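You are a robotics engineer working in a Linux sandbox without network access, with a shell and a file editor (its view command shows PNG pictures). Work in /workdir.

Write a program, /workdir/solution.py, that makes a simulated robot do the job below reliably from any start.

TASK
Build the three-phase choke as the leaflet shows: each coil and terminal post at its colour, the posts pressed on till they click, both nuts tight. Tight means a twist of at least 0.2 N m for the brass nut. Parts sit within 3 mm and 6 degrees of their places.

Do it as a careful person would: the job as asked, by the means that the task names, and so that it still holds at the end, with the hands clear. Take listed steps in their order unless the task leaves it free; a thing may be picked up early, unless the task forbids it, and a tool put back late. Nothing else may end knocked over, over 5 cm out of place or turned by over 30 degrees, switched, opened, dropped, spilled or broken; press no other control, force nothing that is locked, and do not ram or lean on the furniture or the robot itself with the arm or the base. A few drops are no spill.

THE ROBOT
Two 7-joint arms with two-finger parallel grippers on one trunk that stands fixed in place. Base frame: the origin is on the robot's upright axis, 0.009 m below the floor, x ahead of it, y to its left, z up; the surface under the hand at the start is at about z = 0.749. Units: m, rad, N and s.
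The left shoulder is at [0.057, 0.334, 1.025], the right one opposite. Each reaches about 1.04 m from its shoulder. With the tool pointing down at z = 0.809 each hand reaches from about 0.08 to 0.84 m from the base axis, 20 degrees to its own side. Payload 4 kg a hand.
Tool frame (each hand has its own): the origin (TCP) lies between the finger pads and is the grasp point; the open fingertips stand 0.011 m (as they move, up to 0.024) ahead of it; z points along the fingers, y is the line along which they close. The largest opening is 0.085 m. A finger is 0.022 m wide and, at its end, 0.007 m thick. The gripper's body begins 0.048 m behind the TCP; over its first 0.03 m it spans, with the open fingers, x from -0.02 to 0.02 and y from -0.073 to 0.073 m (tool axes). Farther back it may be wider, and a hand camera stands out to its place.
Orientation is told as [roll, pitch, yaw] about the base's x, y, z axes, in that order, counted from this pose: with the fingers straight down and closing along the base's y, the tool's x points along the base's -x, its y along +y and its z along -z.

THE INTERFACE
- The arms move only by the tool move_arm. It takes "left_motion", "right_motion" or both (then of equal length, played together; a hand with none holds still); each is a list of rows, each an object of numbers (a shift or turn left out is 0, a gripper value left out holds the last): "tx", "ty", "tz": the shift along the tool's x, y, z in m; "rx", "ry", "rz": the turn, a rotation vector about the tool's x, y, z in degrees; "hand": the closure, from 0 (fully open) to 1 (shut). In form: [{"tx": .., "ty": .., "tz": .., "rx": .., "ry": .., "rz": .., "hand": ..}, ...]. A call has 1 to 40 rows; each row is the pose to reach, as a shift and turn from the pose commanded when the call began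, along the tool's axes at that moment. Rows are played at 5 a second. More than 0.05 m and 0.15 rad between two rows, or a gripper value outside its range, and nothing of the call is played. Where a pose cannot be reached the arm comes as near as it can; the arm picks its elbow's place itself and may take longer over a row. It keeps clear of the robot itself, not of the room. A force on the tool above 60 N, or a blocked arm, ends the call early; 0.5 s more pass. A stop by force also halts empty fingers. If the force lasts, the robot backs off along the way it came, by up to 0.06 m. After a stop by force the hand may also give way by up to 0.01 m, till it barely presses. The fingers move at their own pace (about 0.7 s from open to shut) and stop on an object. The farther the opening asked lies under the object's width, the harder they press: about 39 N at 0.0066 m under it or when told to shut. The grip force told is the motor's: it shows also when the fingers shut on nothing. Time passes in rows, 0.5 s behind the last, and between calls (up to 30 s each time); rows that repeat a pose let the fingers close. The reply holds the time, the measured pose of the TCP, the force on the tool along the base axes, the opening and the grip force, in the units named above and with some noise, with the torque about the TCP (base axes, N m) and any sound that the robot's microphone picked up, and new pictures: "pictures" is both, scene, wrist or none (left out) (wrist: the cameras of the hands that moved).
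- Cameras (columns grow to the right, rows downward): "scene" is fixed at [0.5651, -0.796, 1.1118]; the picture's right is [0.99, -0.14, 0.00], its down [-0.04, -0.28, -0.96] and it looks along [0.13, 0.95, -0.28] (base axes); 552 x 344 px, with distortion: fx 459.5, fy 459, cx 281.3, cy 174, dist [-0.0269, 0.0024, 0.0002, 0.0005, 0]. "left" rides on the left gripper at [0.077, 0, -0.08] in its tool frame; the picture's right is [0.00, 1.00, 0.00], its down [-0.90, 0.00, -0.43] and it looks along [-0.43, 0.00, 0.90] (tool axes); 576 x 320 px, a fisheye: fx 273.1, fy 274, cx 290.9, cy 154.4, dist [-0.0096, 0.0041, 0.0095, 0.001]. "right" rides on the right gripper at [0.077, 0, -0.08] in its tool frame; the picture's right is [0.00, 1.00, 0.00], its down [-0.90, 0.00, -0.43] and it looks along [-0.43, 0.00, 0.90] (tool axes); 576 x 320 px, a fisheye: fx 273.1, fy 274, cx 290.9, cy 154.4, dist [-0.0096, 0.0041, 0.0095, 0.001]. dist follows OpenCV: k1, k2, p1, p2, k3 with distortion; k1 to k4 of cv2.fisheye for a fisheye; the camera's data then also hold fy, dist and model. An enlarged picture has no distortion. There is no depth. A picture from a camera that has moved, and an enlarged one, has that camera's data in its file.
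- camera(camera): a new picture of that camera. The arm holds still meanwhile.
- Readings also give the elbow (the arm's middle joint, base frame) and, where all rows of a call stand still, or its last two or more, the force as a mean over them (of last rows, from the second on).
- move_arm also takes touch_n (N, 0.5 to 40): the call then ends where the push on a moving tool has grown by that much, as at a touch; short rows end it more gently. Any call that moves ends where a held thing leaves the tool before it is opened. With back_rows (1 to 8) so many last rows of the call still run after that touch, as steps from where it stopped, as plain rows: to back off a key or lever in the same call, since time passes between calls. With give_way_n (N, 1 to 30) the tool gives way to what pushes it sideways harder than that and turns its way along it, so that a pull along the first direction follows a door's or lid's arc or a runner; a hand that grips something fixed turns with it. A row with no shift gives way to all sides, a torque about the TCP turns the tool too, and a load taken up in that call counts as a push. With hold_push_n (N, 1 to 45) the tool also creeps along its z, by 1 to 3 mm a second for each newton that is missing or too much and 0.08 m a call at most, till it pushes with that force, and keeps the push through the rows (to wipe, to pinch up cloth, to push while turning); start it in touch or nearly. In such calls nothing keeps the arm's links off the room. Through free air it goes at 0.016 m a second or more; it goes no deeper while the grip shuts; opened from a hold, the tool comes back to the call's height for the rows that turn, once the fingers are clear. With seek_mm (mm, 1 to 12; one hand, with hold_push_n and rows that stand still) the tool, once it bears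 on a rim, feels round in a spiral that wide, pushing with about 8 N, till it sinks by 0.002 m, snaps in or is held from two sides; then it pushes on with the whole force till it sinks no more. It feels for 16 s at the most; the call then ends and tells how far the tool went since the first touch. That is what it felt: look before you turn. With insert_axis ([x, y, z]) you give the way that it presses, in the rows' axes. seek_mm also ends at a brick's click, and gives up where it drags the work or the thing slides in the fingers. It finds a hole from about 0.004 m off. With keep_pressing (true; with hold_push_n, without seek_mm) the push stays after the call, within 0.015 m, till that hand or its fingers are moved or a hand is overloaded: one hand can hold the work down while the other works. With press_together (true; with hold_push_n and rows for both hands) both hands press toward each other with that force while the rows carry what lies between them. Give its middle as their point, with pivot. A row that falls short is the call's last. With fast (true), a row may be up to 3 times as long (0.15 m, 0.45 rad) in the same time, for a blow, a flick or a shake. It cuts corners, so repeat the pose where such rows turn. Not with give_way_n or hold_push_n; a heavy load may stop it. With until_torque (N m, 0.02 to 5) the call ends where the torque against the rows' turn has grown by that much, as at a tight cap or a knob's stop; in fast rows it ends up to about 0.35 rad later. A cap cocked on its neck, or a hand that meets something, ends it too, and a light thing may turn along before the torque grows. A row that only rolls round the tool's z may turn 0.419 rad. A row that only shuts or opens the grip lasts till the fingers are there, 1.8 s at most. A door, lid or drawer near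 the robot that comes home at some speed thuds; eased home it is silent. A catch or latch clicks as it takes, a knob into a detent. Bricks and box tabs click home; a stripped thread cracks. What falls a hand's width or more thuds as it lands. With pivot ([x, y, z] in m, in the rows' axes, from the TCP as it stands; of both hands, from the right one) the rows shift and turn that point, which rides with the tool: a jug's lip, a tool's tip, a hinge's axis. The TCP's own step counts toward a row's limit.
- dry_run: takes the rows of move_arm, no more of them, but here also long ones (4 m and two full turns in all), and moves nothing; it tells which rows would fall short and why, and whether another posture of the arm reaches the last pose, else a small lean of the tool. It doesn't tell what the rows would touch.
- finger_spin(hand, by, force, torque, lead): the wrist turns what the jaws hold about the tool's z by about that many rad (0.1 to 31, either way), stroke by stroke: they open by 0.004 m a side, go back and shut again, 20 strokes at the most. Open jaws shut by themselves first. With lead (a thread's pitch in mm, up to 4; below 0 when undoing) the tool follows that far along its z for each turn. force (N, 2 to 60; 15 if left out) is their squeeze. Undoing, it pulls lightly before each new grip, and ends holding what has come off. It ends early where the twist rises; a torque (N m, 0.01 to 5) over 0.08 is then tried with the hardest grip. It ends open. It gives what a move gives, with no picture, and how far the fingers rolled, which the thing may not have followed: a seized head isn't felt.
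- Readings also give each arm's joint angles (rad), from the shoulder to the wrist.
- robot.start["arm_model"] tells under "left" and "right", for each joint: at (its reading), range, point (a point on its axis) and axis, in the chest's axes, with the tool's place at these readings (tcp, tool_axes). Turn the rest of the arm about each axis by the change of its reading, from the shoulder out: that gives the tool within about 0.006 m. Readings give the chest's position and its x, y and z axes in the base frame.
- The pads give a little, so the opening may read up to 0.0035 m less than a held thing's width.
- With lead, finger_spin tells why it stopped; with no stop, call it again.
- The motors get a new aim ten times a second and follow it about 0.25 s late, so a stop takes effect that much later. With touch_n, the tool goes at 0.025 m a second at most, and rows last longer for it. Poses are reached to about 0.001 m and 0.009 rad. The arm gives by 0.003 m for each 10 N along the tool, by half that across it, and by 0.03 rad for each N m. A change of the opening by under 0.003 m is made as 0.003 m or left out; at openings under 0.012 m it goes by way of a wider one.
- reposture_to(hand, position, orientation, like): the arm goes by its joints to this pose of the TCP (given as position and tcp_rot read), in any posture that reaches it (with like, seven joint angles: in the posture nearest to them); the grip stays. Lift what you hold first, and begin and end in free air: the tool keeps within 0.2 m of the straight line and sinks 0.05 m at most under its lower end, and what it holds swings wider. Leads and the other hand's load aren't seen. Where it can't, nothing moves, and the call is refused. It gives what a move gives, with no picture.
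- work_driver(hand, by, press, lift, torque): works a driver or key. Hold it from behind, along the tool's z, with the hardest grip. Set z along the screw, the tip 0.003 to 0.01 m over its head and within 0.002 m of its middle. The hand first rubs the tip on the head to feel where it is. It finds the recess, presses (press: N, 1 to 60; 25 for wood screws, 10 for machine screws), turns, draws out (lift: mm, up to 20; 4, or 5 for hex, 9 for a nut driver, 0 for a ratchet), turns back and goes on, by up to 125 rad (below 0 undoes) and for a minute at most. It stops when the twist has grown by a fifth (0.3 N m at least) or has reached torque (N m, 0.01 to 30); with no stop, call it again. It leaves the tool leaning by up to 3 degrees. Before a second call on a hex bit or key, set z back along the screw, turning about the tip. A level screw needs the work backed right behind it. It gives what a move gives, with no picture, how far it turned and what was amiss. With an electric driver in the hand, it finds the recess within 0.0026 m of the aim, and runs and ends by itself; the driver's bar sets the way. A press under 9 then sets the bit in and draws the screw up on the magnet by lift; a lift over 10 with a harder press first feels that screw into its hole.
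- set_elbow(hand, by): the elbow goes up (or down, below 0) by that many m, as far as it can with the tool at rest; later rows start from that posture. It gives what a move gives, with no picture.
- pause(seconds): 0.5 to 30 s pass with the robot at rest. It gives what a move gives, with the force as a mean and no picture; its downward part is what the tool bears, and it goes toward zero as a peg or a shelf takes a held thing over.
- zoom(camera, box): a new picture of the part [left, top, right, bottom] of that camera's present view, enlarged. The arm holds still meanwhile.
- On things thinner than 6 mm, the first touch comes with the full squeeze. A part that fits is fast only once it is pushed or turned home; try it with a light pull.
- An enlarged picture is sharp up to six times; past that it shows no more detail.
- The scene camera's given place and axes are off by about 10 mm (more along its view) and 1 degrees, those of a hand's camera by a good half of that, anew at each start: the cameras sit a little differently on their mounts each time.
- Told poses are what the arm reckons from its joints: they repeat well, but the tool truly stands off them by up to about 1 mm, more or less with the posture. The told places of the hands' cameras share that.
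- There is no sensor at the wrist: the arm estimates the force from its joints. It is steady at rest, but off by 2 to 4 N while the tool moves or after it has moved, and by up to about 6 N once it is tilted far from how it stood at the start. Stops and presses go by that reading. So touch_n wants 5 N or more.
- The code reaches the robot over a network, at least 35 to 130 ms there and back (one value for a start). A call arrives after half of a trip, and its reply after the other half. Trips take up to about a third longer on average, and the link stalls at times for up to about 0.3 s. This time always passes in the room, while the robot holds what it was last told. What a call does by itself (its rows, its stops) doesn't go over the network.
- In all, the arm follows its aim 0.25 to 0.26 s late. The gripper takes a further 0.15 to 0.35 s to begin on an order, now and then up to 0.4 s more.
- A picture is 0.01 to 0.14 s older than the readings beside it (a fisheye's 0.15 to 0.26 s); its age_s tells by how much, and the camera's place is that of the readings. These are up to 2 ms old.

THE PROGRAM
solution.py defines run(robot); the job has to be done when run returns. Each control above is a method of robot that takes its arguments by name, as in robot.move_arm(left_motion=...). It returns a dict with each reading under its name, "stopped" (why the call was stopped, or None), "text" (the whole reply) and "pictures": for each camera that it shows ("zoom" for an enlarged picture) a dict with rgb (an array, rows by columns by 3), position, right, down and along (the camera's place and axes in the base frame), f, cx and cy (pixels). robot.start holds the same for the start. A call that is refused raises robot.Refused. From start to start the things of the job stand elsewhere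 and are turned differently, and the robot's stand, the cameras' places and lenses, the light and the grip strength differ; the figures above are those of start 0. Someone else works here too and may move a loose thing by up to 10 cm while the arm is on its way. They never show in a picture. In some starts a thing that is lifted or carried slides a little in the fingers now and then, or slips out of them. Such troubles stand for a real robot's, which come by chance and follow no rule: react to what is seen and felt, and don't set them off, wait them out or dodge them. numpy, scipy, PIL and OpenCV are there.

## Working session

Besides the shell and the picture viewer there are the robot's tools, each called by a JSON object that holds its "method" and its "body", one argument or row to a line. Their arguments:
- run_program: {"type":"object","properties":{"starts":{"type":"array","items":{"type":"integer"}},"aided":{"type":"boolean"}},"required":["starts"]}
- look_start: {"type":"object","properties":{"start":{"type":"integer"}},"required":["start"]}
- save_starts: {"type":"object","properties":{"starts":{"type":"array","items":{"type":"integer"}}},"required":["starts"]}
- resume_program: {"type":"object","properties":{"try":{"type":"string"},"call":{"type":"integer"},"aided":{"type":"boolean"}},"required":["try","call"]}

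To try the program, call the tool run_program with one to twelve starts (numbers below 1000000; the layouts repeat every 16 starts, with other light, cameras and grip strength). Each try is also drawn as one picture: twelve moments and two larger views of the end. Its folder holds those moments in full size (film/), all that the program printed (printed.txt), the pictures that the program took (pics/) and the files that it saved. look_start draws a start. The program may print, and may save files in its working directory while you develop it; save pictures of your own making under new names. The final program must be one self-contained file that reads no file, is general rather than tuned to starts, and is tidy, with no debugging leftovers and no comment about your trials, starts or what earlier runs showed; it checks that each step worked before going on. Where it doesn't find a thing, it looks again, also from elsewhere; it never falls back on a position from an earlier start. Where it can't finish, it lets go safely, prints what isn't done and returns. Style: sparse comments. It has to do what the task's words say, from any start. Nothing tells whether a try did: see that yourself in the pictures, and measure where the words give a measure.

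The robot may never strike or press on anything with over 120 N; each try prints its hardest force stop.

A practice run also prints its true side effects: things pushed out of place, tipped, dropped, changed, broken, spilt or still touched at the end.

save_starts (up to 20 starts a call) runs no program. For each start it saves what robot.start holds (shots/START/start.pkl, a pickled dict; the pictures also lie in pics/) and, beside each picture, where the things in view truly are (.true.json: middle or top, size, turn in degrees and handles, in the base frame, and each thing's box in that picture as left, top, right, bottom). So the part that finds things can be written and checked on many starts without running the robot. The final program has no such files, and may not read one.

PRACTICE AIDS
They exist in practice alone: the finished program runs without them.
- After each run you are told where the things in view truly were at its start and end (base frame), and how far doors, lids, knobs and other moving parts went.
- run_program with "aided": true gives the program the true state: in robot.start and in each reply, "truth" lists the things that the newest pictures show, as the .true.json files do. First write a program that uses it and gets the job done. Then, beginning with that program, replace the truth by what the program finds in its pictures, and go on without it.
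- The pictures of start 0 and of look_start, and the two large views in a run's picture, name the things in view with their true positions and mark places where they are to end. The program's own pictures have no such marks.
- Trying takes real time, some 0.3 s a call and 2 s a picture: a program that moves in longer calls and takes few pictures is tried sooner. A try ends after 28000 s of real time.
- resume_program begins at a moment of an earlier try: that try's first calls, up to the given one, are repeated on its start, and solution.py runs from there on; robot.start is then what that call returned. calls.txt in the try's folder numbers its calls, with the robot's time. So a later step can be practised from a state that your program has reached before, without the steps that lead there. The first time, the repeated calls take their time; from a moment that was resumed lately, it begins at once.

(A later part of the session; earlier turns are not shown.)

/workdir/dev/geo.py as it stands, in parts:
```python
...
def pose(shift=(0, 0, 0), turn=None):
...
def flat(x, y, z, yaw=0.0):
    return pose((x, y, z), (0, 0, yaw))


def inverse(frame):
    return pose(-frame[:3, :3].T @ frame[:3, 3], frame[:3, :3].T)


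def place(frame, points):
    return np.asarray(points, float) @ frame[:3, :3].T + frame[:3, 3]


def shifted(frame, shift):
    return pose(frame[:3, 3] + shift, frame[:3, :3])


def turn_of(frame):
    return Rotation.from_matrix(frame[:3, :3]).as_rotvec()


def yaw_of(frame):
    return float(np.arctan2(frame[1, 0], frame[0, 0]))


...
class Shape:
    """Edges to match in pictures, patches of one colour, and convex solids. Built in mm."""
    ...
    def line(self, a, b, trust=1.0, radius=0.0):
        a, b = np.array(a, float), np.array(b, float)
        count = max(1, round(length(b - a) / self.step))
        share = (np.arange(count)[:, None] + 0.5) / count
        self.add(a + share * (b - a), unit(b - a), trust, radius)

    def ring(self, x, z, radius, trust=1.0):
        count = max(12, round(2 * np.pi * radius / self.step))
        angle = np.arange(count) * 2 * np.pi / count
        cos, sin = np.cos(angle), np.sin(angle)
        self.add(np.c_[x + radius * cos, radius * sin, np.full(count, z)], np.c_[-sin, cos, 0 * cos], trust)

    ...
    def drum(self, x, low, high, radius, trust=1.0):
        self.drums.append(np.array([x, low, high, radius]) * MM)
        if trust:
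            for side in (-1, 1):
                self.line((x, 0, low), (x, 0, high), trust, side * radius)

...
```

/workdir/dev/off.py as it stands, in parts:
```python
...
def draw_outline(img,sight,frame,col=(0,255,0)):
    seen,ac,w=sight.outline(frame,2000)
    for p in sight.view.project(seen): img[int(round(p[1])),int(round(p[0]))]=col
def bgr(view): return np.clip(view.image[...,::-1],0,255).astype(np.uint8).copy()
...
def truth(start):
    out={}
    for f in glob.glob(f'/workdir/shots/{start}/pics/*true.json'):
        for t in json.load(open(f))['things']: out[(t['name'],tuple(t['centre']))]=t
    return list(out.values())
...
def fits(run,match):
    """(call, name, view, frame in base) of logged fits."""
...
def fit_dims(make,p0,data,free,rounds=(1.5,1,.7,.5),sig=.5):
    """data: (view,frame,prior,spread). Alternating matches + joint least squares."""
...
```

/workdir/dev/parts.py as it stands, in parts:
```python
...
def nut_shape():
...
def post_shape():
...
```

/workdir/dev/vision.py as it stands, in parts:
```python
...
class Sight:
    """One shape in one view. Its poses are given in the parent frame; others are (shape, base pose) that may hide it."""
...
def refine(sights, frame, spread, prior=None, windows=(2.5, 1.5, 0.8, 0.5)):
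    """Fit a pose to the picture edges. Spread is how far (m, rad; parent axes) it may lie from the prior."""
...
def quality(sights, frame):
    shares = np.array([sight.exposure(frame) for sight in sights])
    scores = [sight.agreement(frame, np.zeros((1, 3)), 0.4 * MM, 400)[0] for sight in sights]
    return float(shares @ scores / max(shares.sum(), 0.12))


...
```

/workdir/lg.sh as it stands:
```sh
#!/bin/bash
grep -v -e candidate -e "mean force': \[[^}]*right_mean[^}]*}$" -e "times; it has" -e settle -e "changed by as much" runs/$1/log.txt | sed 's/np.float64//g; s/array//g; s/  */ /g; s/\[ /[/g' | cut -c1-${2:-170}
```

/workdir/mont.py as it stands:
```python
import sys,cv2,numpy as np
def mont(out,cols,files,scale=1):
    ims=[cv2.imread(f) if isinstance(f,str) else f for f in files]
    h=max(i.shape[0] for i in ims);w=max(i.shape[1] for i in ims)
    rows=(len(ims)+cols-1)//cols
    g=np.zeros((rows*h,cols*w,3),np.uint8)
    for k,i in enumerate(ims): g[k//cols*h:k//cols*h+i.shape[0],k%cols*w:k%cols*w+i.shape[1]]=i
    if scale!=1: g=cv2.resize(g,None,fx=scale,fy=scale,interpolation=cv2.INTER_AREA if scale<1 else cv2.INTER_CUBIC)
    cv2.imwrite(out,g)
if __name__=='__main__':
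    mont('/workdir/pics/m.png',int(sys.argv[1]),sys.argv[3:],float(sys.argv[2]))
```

View /workdir/start0/pics/000_scene.png

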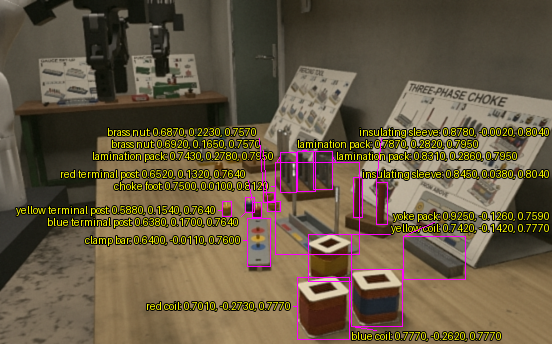

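```bash
cd /workdir && ./lg.sh 010_start2 190 | head -150
```

```text
[29 55s] plan sleeve direct right 0.3 ((0.2617878661328574), ([0.0775, -0.289 , 0. ])) ((0.2673932289939196), ([0.0798, -0.2883, -0. ]))
[31 91s] locate sleeve 0.87 moved [0.1 -0.6 -0.1] [1 -1 0] at [685.2 22.8 746.7] [1 -1 0]
[35 99s] grip 0.0148 [1.5 0.3 0.8] off [-0.1 0.4 -0.1] [2 0 -3]
[38 105s] in hand sleeve 0.86 moved [0.26 -0.16 -0.2 ] [1. 1. -0.]
[39 105s] locate foot 0.84 moved [0.6 0.5 -0.2] [0 0 4] at [591.3 -9.1 740.7] [-1 1 -1561]
[44 120s] sank sleeve True 0.3 [0.3 -0.3 0.3] [-3 2 -1] [1.6 0. 0.9]
[47 124s] locate sleeve 0.95 moved [-0. -0.4 0.2] [-2 6 0] at [590.5 75.5 745.7] [-1 7 9]
[47 124s] plan sleeve direct right 0.37 ((0.2617368913416871), ([0.0781, -0.2899, 0. ])) ((-0.7759217536533609), ([-0.2096, -0.213 , 0. ]))
[49 128s] locate sleeve 0.88 moved [0. -0.2 0.2] [1 -1 0] at [707.2 -24.2 746.9] [2 -1 0]
[56 139s] grip 0.0148 [2.2 0. 0.2] off [-0.5 -0.7 0.4] [-4 8 -3]
[59 145s] in hand sleeve 0.89 moved [0.24 0.32 -0.22] [-4. -7. 1.]
[60 145s] locate foot 0.85 moved [-0.2 -0.5 -0. ] [-1 0 -1] at [590.8 -8.9 740.7] [-1 2 -1562]
[65 160s] sank sleeve True 0.5 [-0.3 -0.5 0.5] [-2 2 -1] [-0.1 0.8 1.8]
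[68 164s] locate sleeve 0.93 moved [0.2 -0.6 0.7] [-3 6 0] at [591.1 -94.4 746.1] [0 8 -1038]
[68 164s] plan pack direct left 0.01 ((-0.013843447332597236), ([0.0001, 0.001 , 0. ])) ((0.008776078593375924), ([0.0005, 0.0011, -0. ]))
[71 177s] locate pack 0.85 moved [-0.4 0. 0.5] [2 -1 0] at [678.1 197.6 747. ] [3 1 1557]
[75 185s] grip 0.02 [-2.5 0.9 1.1] off [-0.5 -0.5 -1.2] [-5 -4 0]
[78 193s] in hand pack 0.83 moved [0.59 0.04 2.39] [0. 15. -3.]
[79 193s] locate foot 0.81 moved [0.1 -0.3 0.5] [-1 0 -3] at [590.6 -9. 741.2] [-1 2 -1565]
[83 202s] sank pack True 0.5 [0.2 -0.2 0.5] [-4 0 1] [0.3 -0.6 -2.1]
[86 205s] locate pack 0.88 moved [1. -0.2 -0. ] [1 -1 -1] at [601.4 -7.9 745.9] [3 0 1575]
[86 205s] plan pack direct left 0.63 ((-0.013843447332597236), ([0.0001, 0.001 , 0. ])) ((0.005782436260634238), ([0.0005, 0.0011, -0. ]))
[88 210s] locate pack 0.88 moved [-0.2 -0.1 0.6] [1 -1 0] at [722.2 197.2 747.1] [2 1 1557]
[95 220s] grip 0.02 [-1.6 -1.3 0.5] off [-0.5 0. 0.2] [5 -2 5]
[98 228s] in hand pack 0.74 moved [-0.37 -0.16 -0.02] [0. 2. -1.]
[99 228s] locate foot 0.81 moved [0.1 -0.2 -0.3] [-1 0 1] at [590.3 -9.1 740.9] [-1 2 -1564]
[106 243s] sank pack True 0.5 [-0.5 -0.7 0.5] [-2 0 -3] [-1.6 -1.7 -1.7]
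[109 247s] locate pack 0.8 moved [0.2 -0.7 0.2] [2 -1 -5] at [591. -8.9 745.9] [3 1 1573]
[109 247s] plan pack direct left 0.81 ((-0.013850803292124958), ([-0.0027, -0.199 , -0. ])) ((0.006604382962198674), ([0.0018, -0.1989, 0. ]))
[111 251s] locate pack 0.89 moved [-0.3 -0.1 0.4] [1 -1 1] at [766.2 196.4 746.9] [2 1 1558]
[118 262s] grip 0.02 [0.5 -0.2 -1.3] off [-0.2 -0.4 -0. ] [-3 0 8]
[121 270s] in hand pack 0.82 moved [-0.32 -0.02 -0.1 ] [1. 2. 1.]
[122 270s] locate foot 0.83 moved [-0.2 -0.1 0.2] [-3 0 0] at [590.3 -8.9 741.1] [-3 3 -1564]
[126 280s] sank pack True 20.1 [-0.3 0.3 20.1] [-1 3 -2] [-1.8 0. -2.7]
[129 286s] in hand pack 0.82 moved [0.92 0.07 -0.21] [-0. 17. 2.]
[130 286s] locate foot 0.85 moved [-0.1 0.3 0. ] [-3 0 0] at [590.6 -8.8 741.2] [-3 4 -1564]
[137 301s] sank pack True -0.0 [0.1 -0.6 0. ] [-5 1 -4] [-1.1 1.2 -2. ]
[140 305s] locate pack 0.8 moved [0.2 -0.5 -0.1] [0 -1 -2] at [580.5 -8.6 745.9] [2 0 1575]
[140 305s] squeeze 0.0060449145804501786 left ((0.006649347847236253), ([0.0005, 0.0011, 0. ]))
[142 307s] locate foot 0.84 moved [0.3 -0.1 -0.1] [-2 0 0] at [590.5 -9.1 741.1] [-2 3 -1564]
[146 315s] squeezed 0.02 [0. 0.5 1.6] [-0.3 0.4 0.3] [2 -1 0]
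[149 319s] squeeze 0.2726951454608649 left ((1.5774599223822983), ([0.0005, 0.0011, -0. ]))
[151 324s] locate foot 0.91 moved [0.6 0. 0.2] [-1 -5 -1] at [590.5 -9.7 741.3] [-5 -2 -1565]
[155 336s] squeezed 0.03 [0.6 -0.8 -0.7] [-0.2 -0.1 -0.4] [-2 -3 2]
[158 340s] plan red coil direct right 0.57 ((-1.7241395644793722), ([-0.0022, -0.0015, -0. ])) ((-1.564708267579952), ([0.0005, 0.0011, 0. ]))
[161 353s] locate red coil 0.84 moved [-1.4 -0.1 0.4] [0 7 -1] at [418.6 -153. 740.9] [-8 6 1416]
[165 361s] grip 0.056 [1.6 1.6 1.8] off [-0.7 -0. 0.1] [0 -3 -2]
[168 367s] in hand red coil 0.84 moved [0.8 0.06 -0.2 ] [1. 6. 2.]
[169 367s] locate foot 0.85 moved [-0.7 0.8 -0.1] [0 0 3] at [591.3 -9. 741.2] [0 1 -1562]
[174 381s] sank red coil True -0.2 [-0.1 -0.4 -0.2] [-2 1 3] [1.5 1.6 -1.9]
[177 384s] locate red coil 0.88 moved [-0.8 -0.3 -0.1] [1 5 2] at [591.2 40.2 765.9] [-2 6 1582]
[177 384s] plan yellow coil direct right 0.37 ((-1.138876989365491), ([-0.0002, 0.0003, -0. ])) ((-1.561932187304262), ([0.0005, 0.0011, -0. ]))
[179 389s] locate yellow coil 0.81 moved [-1.7 -0.3 -0.1] [-1 7 -1] at [547.5 -165.6 740.9] [-7 4 2001]
[186 400s] grip 0.056 [2.2 1.2 0.6] off [0.2 0.5 -0. ] [2 -2 -5]
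[189 406s] in hand yellow coil 0.82 moved [1.05 -0.01 0. ] [-0. 6. -3.]
[190 406s] locate foot 0.75 moved [-0.1 -0.2 -0.2] [0 1 -2] at [591.1 -8.9 741. ] [0 2 -1564]
[197 421s] sank yellow coil True -0.3 [0.2 -0.3 -0.3] [0 -4 2] [1.6 1.2 -1.4]
[200 425s] locate yellow coil 0.87 moved [0. -0.6 0.3] [2 2 0] at [591.7 -8.9 766.1] [1 3 1577]
[200 425s] plan blue coil direct right 0.38 ((-1.367264454103306), ([0.0017, 0.0002, -0. ])) ((-1.5643599042079566), ([0.0005, 0.0011, 0. ]))
[202 430s] locate blue coil 0.81 moved [-1.2 -0.1 0.2] [0 9 0] at [641.6 -191.3 740.8] [-7 5 1774]
[206 438s] grip 0.056 [0.8 1.5 1.7] off [0. 0.5 -0.3] [4 3 -1]
[209 445s] in hand blue coil 0.85 moved [0.86 -0.04 -0.08] [0. 4. -1.]
[210 445s] locate foot 0.86 moved [0. 0.1 0. ] [0 1 1] at [591.2 -8.9 741. ] [0 2 -1564]
[216 459s] sank blue coil True 0.0 [-0.2 -0.1 0. ] [-1 -2 2] [0.9 1.8 -0.5]
[219 463s] locate blue coil 0.87 moved [0.1 -0.1 0.2] [0 1 3] at [591.7 -58.8 766. ] [1 2 1581]
[219 463s] plan yoke direct right 0.48 ((-1.7560738376085068), ([0.0002, -0.0004, 0. ])) ((-1.5635644477278459), ([0.0005, 0.0011, -0. ]))
[221 468s] locate yoke 0.97 moved [-0.8 -0.6 0.2] [0 0 -2] at [724.4 -208.2 741. ] [0 0 1384]
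[228 478s] grip 0.03 [2.8 0.9 1. ] off [0.2 0.1 0.1] [4 -3 3]
[231 486s] in hand yoke 0.88 moved [-0.03 -0.09 0.49] [1. -0. 1.]
[232 486s] locate foot 0.77 moved [0.1 -0.5 0.1] [0 1 -3] at [590.6 -9. 741.1] [0 2 -1567]
[236 495s] sank yoke True -0.3 [-0. -0.2 -0.3] [0 0 4] [1.2 1.6 -3.3]
[239 498s] locate yoke 0.89 moved [-0.3 -0.5 -0.1] [0 2 2] at [591.3 -9.3 825.8] [0 2 1577]
[239 498s] plan clamp bar direct right 1.16 ((-1.5704652503091547), ([0., -0., -0.])) ((-1.566579794743701), ([0.0005, 0.0011, 0. ]))
[241 502s] locate clamp bar 0.97 moved [-1. -0.9 0.4] [0 0 2] at [486.7 7.8 741.4] [0 0 1573]
[245 510s] grip 0.0379 [1.2 0.4 1.9] off [0.1 0. -0.2] [0 2 0]
[248 515s] in hand clamp bar 0.93 moved [0.09 0.01 0.33] [-1. -0. 1.]
[249 515s] locate foot 0.77 moved [-0.1 0.4 0.2] [-1 1 5] at [591. -8.9 741.3] [0 3 -1562]
[253 525s] sank clamp bar True -0.4 [-0.1 -0.3 -0.4] [0 2 2] [2.3 2.1 -2.2]
[256 528s] locate clamp bar 0.94 moved [-0.6 -0.5 -0.3] [0 2 1] at [591.6 -9.6 837. ] [0 2 1581]
[256 528s] plan nut direct left 0.05 ((0.7853981631710032), ([0.0001, 0.0007, -0. ])) ((-0.25291937560352507), ([0.0005, 0.0011, 0. ]))
[259 542s] locate nut 0.73 moved [0.8 -0.4 -0.9] [0 -2 0] at [607.5 173. 739.7] [0 -1 0]
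[263 549s] grip 0.0252 [-0.8 -0.5 1. ] off [-0. -0.4 -0.3] [-3 2 -1]
[266 555s] in hand nut 0.79 moved [0.11 -0.01 -1.15] [4. 2. -0.]
[267 555s] locate foot 0.85 moved [-0. -0.1 -0.6] [0 -1 -3] at [590.9 -8.9 740.7] [-1 1 -1565]
[271 563s] sank nut True 7.4 [0.7 -0.1 7.4] [2 1 -2] [-1.5 -0.8 0.7]
[272 622s] finger_spin None {'fingers rolled': 12.915, 'strokes': 5}
[272 622s] spun [0.6 -0.1 5.8] [-2 -8 -354] 0.0384 [-3.2 1. -1.6]
[274 694s] finger_spin None {'fingers rolled': 15.708, 'strokes': 6}
[274 694s] spun [0.1 -0.5 3.4] [-16 3 -354] 0.0384 [-2.8 -1. 0.9]
[276 754s] finger_spin None {'fingers rolled': 12.566, 'strokes': 5}
[276 754s] spun [0.2 -0.5 2.5] [-16 12 -359] 0.0384 [-3.8 -0.6 -0.4]
[278 789s] finger_spin the twist at the wrist rose to the torque asked for {'fingers rolled': 2.094, 'strokes': 4}
[278 789s] spun [0.2 0.2 2. ] [11 -1 1363] 0.0384 [-2. -0.3 -0.5]
[282 792s] locate nut 0.72 moved [-0.1 -0.5 -1.3] [0 -5 0] at [590.1 75.9 848.3] [-3 -3 -1041]
[282 792s] plan nut direct right 0.0 ((0.523598775528924), ([0.0004, 0.0004, -0. ])) ((0.006277703766663034), ([0.0005, 0.0011, 0. ]))
[285 808s] locate nut 0.78 moved [1.5 -0.6 -0.4] [1 0 0] at [479.3 152.8 740. ] [2 1 0]
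[289 815s] grip 0.026 [0.1 0.1 1.1] off [-0.3 -0.1 0.1] [-1 3 0]
[292 822s] in hand nut 0.81 moved [-1.06 0.11 0.9 ] [-2. -19. -0.]
[293 822s] locate foot 0.9 moved [0.1 -0.1 0.4] [-1 1 2] at [590.8 -9. 741.1] [0 3 -1563]
[297 830s] sank nut True 6.1 [0.8 0.5 6.1] [-2 -6 2] [1.5 0.8 0.5]
[298 905s] finger_spin it turns too hard, or the strokes slip, at about 0.37 N m {'fingers rolled': 14.957, 'strokes': 7}
[298 905s] spun [-0.8 -1.5 3.6] [-68 -45 -2711] 0.0392 [1.2 1.2 0.2]
[302 908s] locate nut 0.75 moved [-0.1 -1.3 3.7] [1 0 0] at [590.9 -95.1 853.6] [1 0 -516]
[302 908s] plan red post direct left 0.45 ((0.26180358624373934), ([-0.0776, 0.2897, 0. ])) ((0.5317150516773168), ([-0.1516, 0.2597, -0. ]))
[305 923s] locate red post 0.8 moved [-1.3 -0.5 0.6] [1 1 0] at [618.2 125.4 741.4] [1 1 0]
[312 934s] grip 0.02 [-0.1 0.6 0.5] off [-0.1 0.3 0.3] [2 4 4]
[315 940s] in hand red post 0.84 moved [-0.91 0.31 -1. ] [-14. 15. -5.]
[316 940s] locate foot 0.88 moved [0.4 -1.1 -0. ] [-3 -1 -5] at [589.7 -9.4 741.1] [-4 3 -1568]
[320 947s] sank red post True 9.1 [0.4 0. 9.1] [3 1 6] [-0.3 1. 0.4]
[323 950s] in hand red post 0.85 moved [-0.5 -0.27 0.24] [13. -13. 4.]
[324 950s] locate foot 0.88 moved [-0.1 0.3 -0.3] [-3 -2 -2] at [590.1 -9.2 740.8] [-4 2 -1569]
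[328 959s] sank red post True 2.8 [0.3 0.3 2.8] [2 -3 -1] [-0.9 1.1 1.3]
[329 961s] move_arm None {'heard': 'snap'}
[329 961s] pressed [0.4 0.5 -1.9] [-8 -9 -3] 0.0196 [-11. 10.5 40.2]
[330 962s] eased [0.5 0.6 -1.9] [-7 -8 -3] 0.0196 [-7.5 7.8 26.1]
[333 967s] locate red post 0.87 moved [-0.1 0.7 0.7] [-20 8 0] at [589.8 27.3 850.4] [-20 6 263]
[333 967s] plan yellow post direct left 0.14 ((-1.4992451724538114e-11), ([0.0002, -0. , 0. ])) ((1.0485406870400205), ([0.0005, 0.0011, 0. ]))
[335 971s] locate yellow post 0.92 moved [0.6 -0.6 0.6] [2 -1 0] at [527.9 199.3 741.4] [2 -1 0]
[339 979s] grip 0.02 [0.5 -0.9 0.7] off [-0.3 1. -0.2] [3 0 2]
[342 986s] in hand yellow post 0.9 moved [0.31 0.04 -0.62] [-3. -7. -0.]
[343 986s] locate foot 0.9 moved [0.5 0.2 0.1] [-4 -3 1] at [590.2 -9.8 740.9] [-6 2 -1569]
[350 997s] sank yellow post True 4.1 [0.3 0.3 4.1] [1 -4 7] [-2.1 -0.8 1.2]
[351 1000s] move_arm None {'heard': 'snap'}
[351 1000s] pressed [0.1 -0.1 -1. ] [-14 3 9] 0.02 [-12.4 9.3 39.9]
[352 1001s] eased [0.1 -0.2 -1. ] [-13 3 9] 0.02 [-8.7 6.3 25.9]
[353 1003s] move_arm None {'heard': 'pop'}
[355 1005s] locate yellow post 0.87 moved [0.6 0.2 3.2] [-12 16 0] at [590.5 -9.2 852.9] [-18 8 1049]
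[355 1005s] plan blue post direct right 0.12 ((0.7853981636527574), ([0.0002, -0.0003, -0. ])) ((-1.0449143058894275), ([0.0005, 0.0011, 0. ]))
[358 1022s] locate blue post 0.74 moved [0.6 -0.6 0.2] [4 2 0] at [428. 203.9 741. ] [4 1 0]
[362 1030s] grip 0.0196 [1.5 1.6 0.7] off [-0.3 -0.1 0.3] [0 -2 3]
[365 1037s] in hand blue post 0.91 moved [0.32 0.06 -0.02] [-3. -9. -0.]
[366 1037s] locate foot 0.88 moved [-0.4 0.8 0.1] [0 1 2] at [591. -9.3 740.9] [1 2 -1567]
[370 1044s] sank blue post True 10.9 [0.3 0.5 10.9] [0 0 -2] [1.6 1. 1. ]
[373 1047s] in hand blue post 0.91 moved [0.01 -0.01 -0.03] [1. -0. -0.]
[374 1047s] locate foot 0.89 moved [-0.3 0.1 0.1] [0 1 0] at [591.1 -9. 741.1] [0 2 -1567]
[378 1055s] sank blue post True 4.4 [-0.6 0. 4.4] [-1 -1 -2] [0. 0.7 1.4]
[379 1058s] move_arm None {'heard': 'snap'}
[379 1058s] pressed [-0.9 -0.3 -0.5] [4 -4 -2] 0.0196 [-9.4 -5.7 40. ]
[380 1059s] eased [-0.9 -0.3 -0.5] [4 -4 -2] 0.0196 [-3.5 -2.1 25. ]
[383 1063s] locate blue post 0.85 moved [-0.2 0.3 2.9] [5 -20 0] at [591.7 -44.9 852.8] [-15 -18 -1829]
```

```bash
cd /workdir && python3 mont.py 4 0.55 runs/010_start2/f0038* runs/010_start2/f0039* runs/010_start2/f0078* runs/010_start2/f0079* runs/010_start2/f01[5-9]*foot* runs/010_start2/f02*foot* runs/010_start2/f03*foot*; ls runs/010_start2 | tail -56 | tr '\n' ' '
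```

```text
f0129_held_pack0.jpg f0130_foot0.jpg f0140_pack0.jpg f0142_foot0.jpg f0151_foot0.jpg f0161_red_coil0.jpg f0168_held_red_coil0.jpg f0169_foot0.jpg f0177_red_coil0.jpg f0179_yellow_coil0.jpg f0189_held_yellow_coil0.jpg f0190_foot0.jpg f0200_yellow_coil0.jpg f0202_blue_coil0.jpg f0209_held_blue_coil0.jpg f0210_foot0.jpg f0219_blue_coil0.jpg f0221_yoke0.jpg f0231_held_yoke0.jpg f0232_foot0.jpg f0239_yoke0.jpg f0241_clamp_bar0.jpg f0248_held_clamp_bar0.jpg f0249_foot0.jpg f0256_clamp_bar0.jpg f0259_nut0.jpg f0266_held_nut0.jpg f0267_foot0.jpg f0282_nut0.jpg f0285_nut0.jpg f0292_held_nut0.jpg f0293_foot0.jpg f0302_nut0.jpg f0305_red_post0.jpg f0315_held_red_post0.jpg f0316_foot0.jpg f0323_held_red_post0.jpg f0324_foot0.jpg f0333_red_post0.jpg f0335_yellow_post0.jpg f0342_held_yellow_post0.jpg f0343_foot0.jpg f0355_yellow_post0.jpg f0358_blue_post0.jpg f0365_held_blue_post0.jpg f0366_foot0.jpg f0373_held_blue_post0.jpg f0374_foot0.jpg f0383_blue_post0.jpg film film.png fits.pkl log.txt pics printed.txt solution.py 
```

View /workdir/pics/m.png

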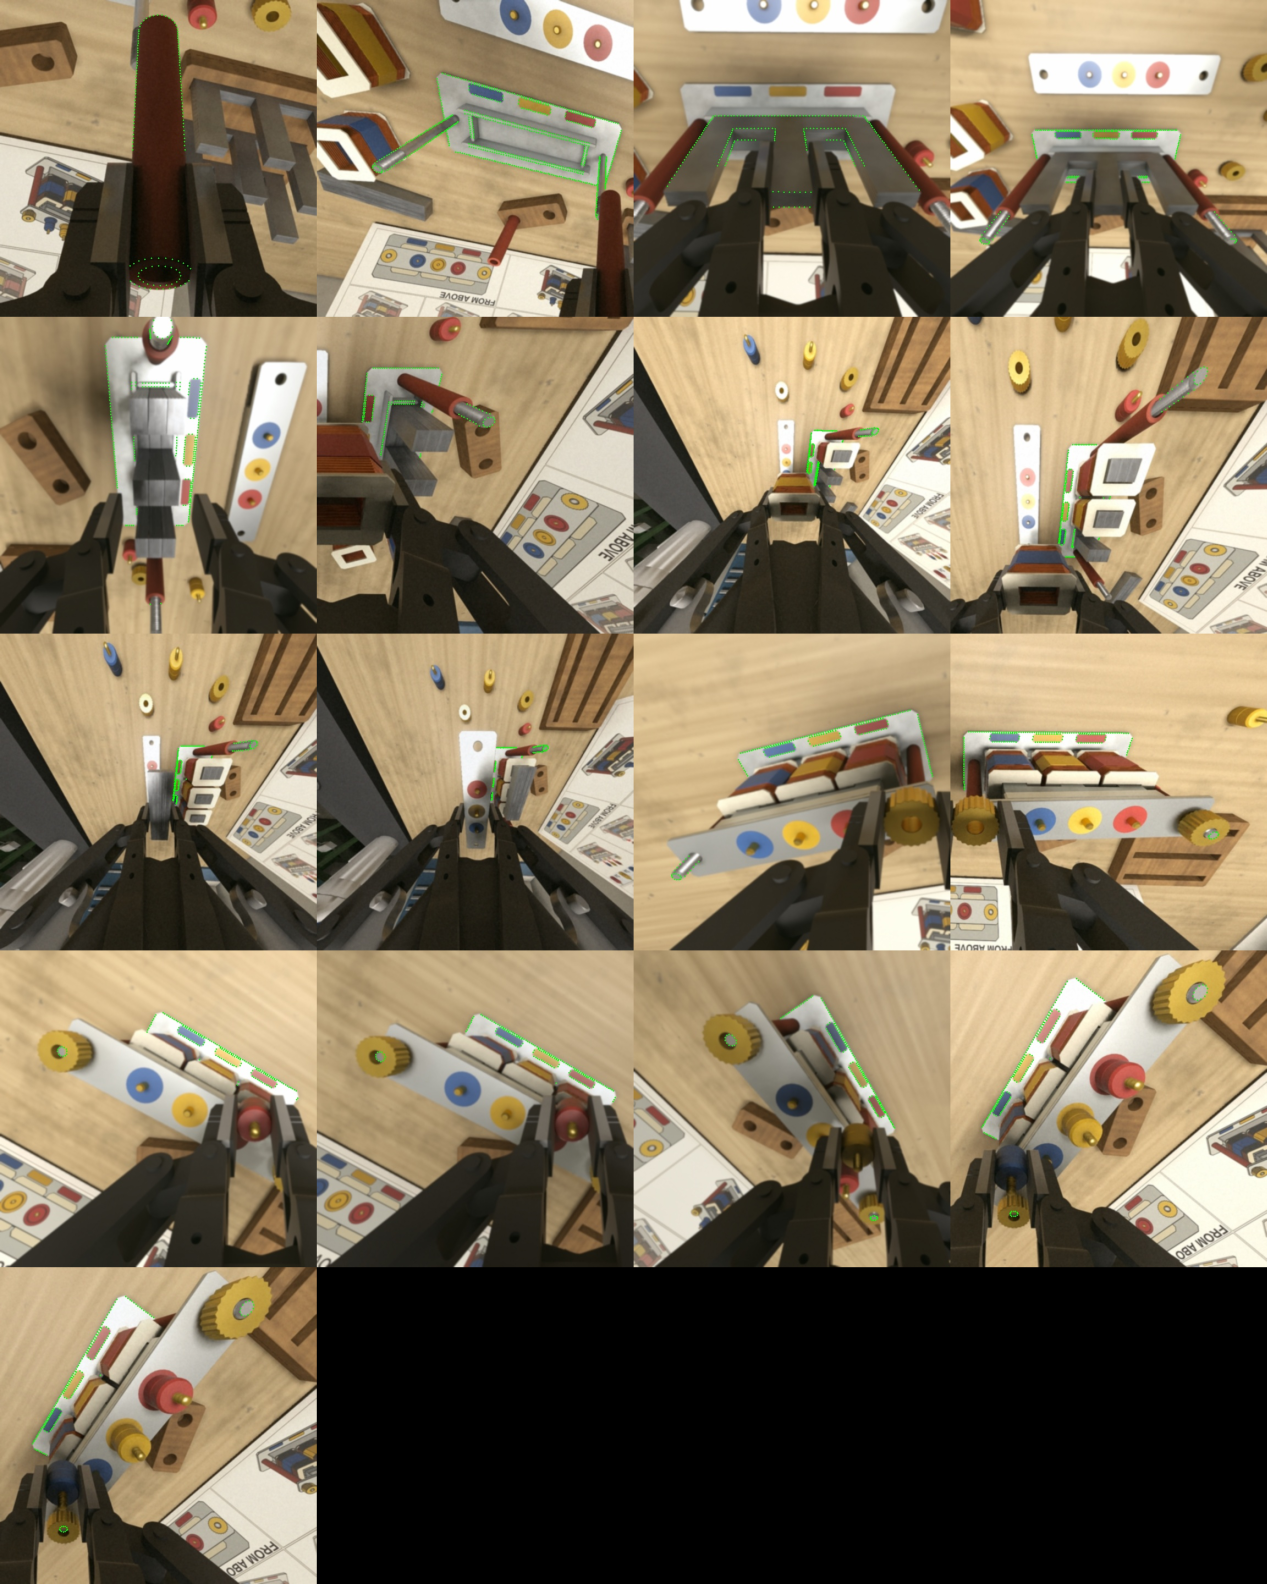

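```bash
cd /workdir && cat > /tmp/n1.py <<'E'
import sys; sys.path.insert(0,'/workdir/dev')
from off import *
F=fits('010_start2',lambda c,n:'nut' in n)
ims=[]
for c,n,v,fr in F:
    im=bgr(v); draw_outline(im,Sight(v,nut_shape()),fr); ims.append(im); print(c,n,v.f)
mont('/workdir/pics/m.png',3,ims,0.9)
E
python3 /tmp/n1.py
```

```text
259 nut 1749.7
266 held nut 1895.9
282 nut 1617.9
285 nut 1664.1
292 held nut 1881.4
302 nut 1635.2
```

View /workdir/pics/m.png

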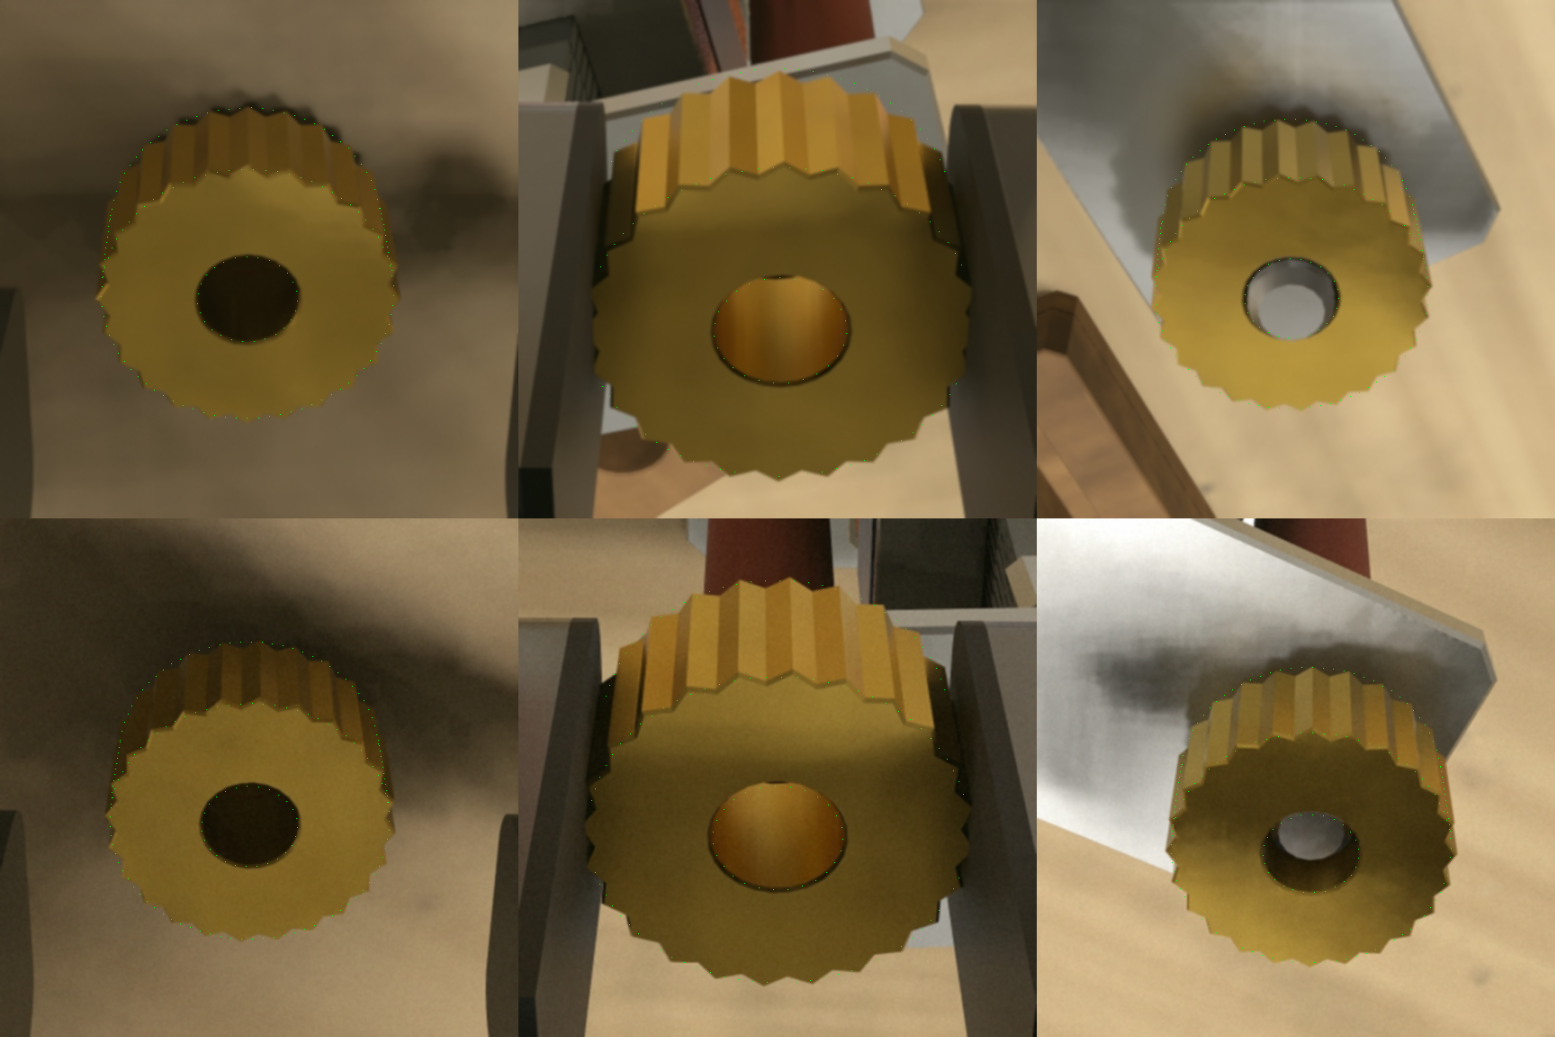

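```bash
cd /workdir && cat > /tmp/n2.py <<'E'
import sys; sys.path.insert(0,'/workdir/dev')
from off import *
F=fits('010_start2',lambda c,n:'nut' in n)
true_z={259:741.0,285:741.0,282:741+108.8-.85,302:741+108.8+4.8}
def rnd(R=12.55,rb=4.35,limb=12.9):
    s=Shape(0.7)
    s.drum(0,4,15.8,12.5,0); s.drum(0,.1,5,8,0)
    for z,r,t in((16,rb,.5),(15.9,R,1),(4,R,.5)): s.ring(0,z,r,t)
    return s
def star(R=13,r=12.2,rb=4.35):
    s=Shape(1.0); s.drum(0,4,15.8,12.2,0); s.drum(0,.1,5,8,0)
    s.ring(0,16,rb,.5)
    for z,t in((15.9,1),(4.1,.5)):
        P=[((R,r)[k%2]*np.cos(k*np.pi/24),(R,r)[k%2]*np.sin(k*np.pi/24),z) for k in range(49)]
        for a,b in zip(P,P[1:]): s.line(a,b,t)
    return s
sp=(.004,.004,.004,.005,.005,1e-5)
for c,n,v,fr in F:
    tz=true_z.get(c) or fr[2,3]*1e3+{266:.15,292:1.9}[c]
    fr=pose(fr[:3,3])
    out=[]
    for sh,w in((nut_shape(),(2.5,1.5,.8,.5)),(nut_shape(),(2.5,2,2)),(rnd(),(2.5,2,2)),(rnd(),(2.5,1.5,1.5))):
        f=refine([Sight(v,sh)],fr,sp,None,w); out.append(round(f[2,3]*1e3-tz,2))
    sh=star(); S=[Sight(v,sh)]
    q,f=max(((quality(S,g),g) for g in (refine(S,f@flat(0,0,0,a),sp[:5]+(.2,),None,(.8,.5,.5,.3)) for a in np.radians((0,4,8,12)))),key=lambda a:a[0])
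    print(c,n,out,round(q,2),round(f[2,3]*1e3-tz,2))
E
python3 /tmp/n2.py
```

```text
259 nut [np.float64(-1.47), np.float64(-1.6), np.float64(-1.23), np.float64(-1.3)] 0.95 -1.51
266 held nut [np.float64(-0.02), np.float64(0.6), np.float64(0.06), np.float64(-0.1)] 0.96 -1.6
282 nut [np.float64(-0.9), np.float64(-1.1), np.float64(-1.29), np.float64(-1.36)] 0.93 -2.02
285 nut [np.float64(-1.21), np.float64(-1.99), np.float64(-1.5), np.float64(-1.25)] 0.94 -1.57
292 held nut [np.float64(-1.64), np.float64(-1.78), np.float64(-1.76), np.float64(-1.8)] 0.96 -2.08
302 nut [np.float64(0.47), np.float64(0.2), np.float64(-0.41), np.float64(-0.53)] 0.95 -1.85
```

```bash
cd /workdir && cat >> /tmp/n2.py <<'E'
print([ (t['name'],t['size'],t['centre']) for t in truth(2) if 'nut' in t['name'] or 'post' in t['name']])
def star2(R,r,rb,zl,Rl):
    s=Shape(1.0); s.drum(0,4.5,15.7,11.8,0); s.drum(0,.1,5,8,0)
    s.step=rb/4; s.ring(0,16,rb,.5); s.step=.9
    for z,t,d in((15.9,1,0),(zl,.5,Rl)):
        P=[(((R,r)[k%2]+d)*np.cos(k*np.pi/24),((R,r)[k%2]+d)*np.sin(k*np.pi/24),z) for k in range(49)]
        for a,b in zip(P,P[1:]): s.line(a,b,t)
    return s
data=[]
for c,n,v,fr in F:
    tz=true_z.get(c) or fr[2,3]*1e3+{266:.15,292:1.9}[c]
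    S=[Sight(v,star())]
    f=refine([Sight(v,rnd())],pose(fr[:3,3]),sp,None,(2.5,1.5,1.5))
    q,f=max(((quality(S,g),g) for g in (refine(S,f@flat(0,0,0,a),sp[:5]+(.2,),None,(.8,.5,.5,.3)) for a in np.radians((0,4,8,12)))),key=lambda a:a[0])
    ray=place(f,(0,0,.016))-v.camera[:3,3]; f=shifted(f,ray*(tz*1e-3-f[2,3])/ray[2])
    data.append((v,f,f,np.array([.002,.002,.0002,.004,.004,.1])))
p,fr=fit_dims(star2,dict(R=12.82,r=12.03,rb=4.3,zl=4.1,Rl=0.),data,['R','r','rb','zl','Rl'],(.5,.4,.3,.3))
print([round((a[2,3]-d[1][2,3])*1e3,2) for a,d in zip(fr,data)])
E
python3 /tmp/n2.py | tail -6
```

```text
[('red terminal post', [0.02, 0.02, 0.03], [0.62, 0.125, 0.756]), ('yellow terminal post', [0.02, 0.02, 0.03], [0.528, 0.199, 0.756]), ('blue terminal post', [0.02, 0.02, 0.03], [0.428, 0.204, 0.756]), ('brass nut', [0.026, 0.026, 0.016], [0.608, 0.173, 0.749]), ('brass nut', [0.026, 0.026, 0.016], [0.479, 0.152, 0.749])]
0.5 {'R': 12.86, 'r': 11.97, 'rb': 4.41, 'zl': 4.93, 'Rl': 0.15} 337
0.4 {'R': 12.86, 'r': 11.97, 'rb': 4.51, 'zl': 5.0, 'Rl': 0.19} 282
0.3 {'R': 12.86, 'r': 11.97, 'rb': 4.54, 'zl': 5.01, 'Rl': 0.2} 250
0.3 {'R': 12.86, 'r': 11.97, 'rb': 4.54, 'zl': 5.03, 'Rl': 0.2} 251
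[np.float64(0.2), np.float64(0.01), np.float64(-0.15), np.float64(0.14), np.float64(-0.3), np.float64(0.04)]
```

```bash
cd /workdir && cat > /tmp/p1.py <<'E'
import sys; sys.path.insert(0,'/workdir/dev')
from off import *
F=fits('010_start2',lambda c,n:'post' in n)
def mk(R,zb,zt,r2,z2,rs,R2):
    shape = Shape(1.0)
    shape.step=(zt-zb)/18; shape.drum(0, zb, zt, R)
    shape.drum(0, 18, 19.6, 8.3, 0)
    shape.step=1; shape.drum(0, 20, 29.3, rs, 0.7)
    for z, radius, trust in ((zb, R, 1), (zt, R+R2, 0.7), (z2, r2, 0.4)):
        shape.step=radius/10; shape.ring(0, z, radius, trust)
    return shape
data=[];ims=[]
adj={315:-1.4,323:-1.16,342:-1.02,365:0,373:0}
for c,n,v,fr in F:
    im=bgr(v); draw_outline(im,Sight(v,post_shape()),fr); ims.append(im)
    if c in(305,335,358): tz=741.0
    elif c in adj: tz=fr[2,3]*1e3+adj[c]
    else: continue
    ray=place(fr,(0,0,.01))-v.camera[:3,3]; f=shifted(fr,ray*(tz*1e-3-fr[2,3])/ray[2])
    data.append((v,f,pose(f[:3,3],(0,0,yaw_of(f))),np.array([.002,.002,.0002,.005,.005,.001])))
mont('/workdir/pics/m.png',4,ims[:8],0.65)
p,fr=fit_dims(mk,dict(R=10,zb=.3,zt=18.3,r2=8.72,z2=20,rs=2.4,R2=0.),data,['R','zb','zt','r2','z2','rs','R2'],(.8,.5,.4,.3,.3))
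print([round((a[2,3]-d[1][2,3])*1e3,2) for a,d in zip(fr,data)],[np.round(turn_of(a@inverse(d[2]))*1e3) for a,d in zip(fr,data)])
E
python3 /tmp/p1.py
```

```text
0.8 {'R': 10.02, 'zb': 0.64, 'zt': 18.37, 'r2': 8.79, 'z2': 20.19, 'rs': 2.52, 'R2': -0.03} 249
0.5 {'R': 10.03, 'zb': 0.54, 'zt': 18.3, 'r2': 8.79, 'z2': 20.12, 'rs': 2.52, 'R2': -0.03} 201
0.4 {'R': 10.03, 'zb': 0.52, 'zt': 18.28, 'r2': 8.8, 'z2': 20.1, 'rs': 2.52, 'R2': -0.03} 175
0.3 {'R': 10.03, 'zb': 0.48, 'zt': 18.25, 'r2': 8.8, 'z2': 20.07, 'rs': 2.52, 'R2': -0.03} 161
0.3 {'R': 10.03, 'zb': 0.49, 'zt': 18.26, 'r2': 8.8, 'z2': 20.08, 'rs': 2.52, 'R2': -0.03} 161
[np.float64(-0.21), np.float64(0.45), np.float64(0.58), np.float64(0.03), np.float64(0.32), np.float64(-0.27), np.float64(-0.47), np.float64(-0.41)] [array([1., 1., 0.]), array([-9.,  5.,  0.]), array([ -5., -13.,  -0.]), array([ 2.,  1., -0.]), array([1., 4., 0.]), array([ 4.,  3., -0.]), array([ 1., -2., -0.]), array([6., 5., 0.])]
```

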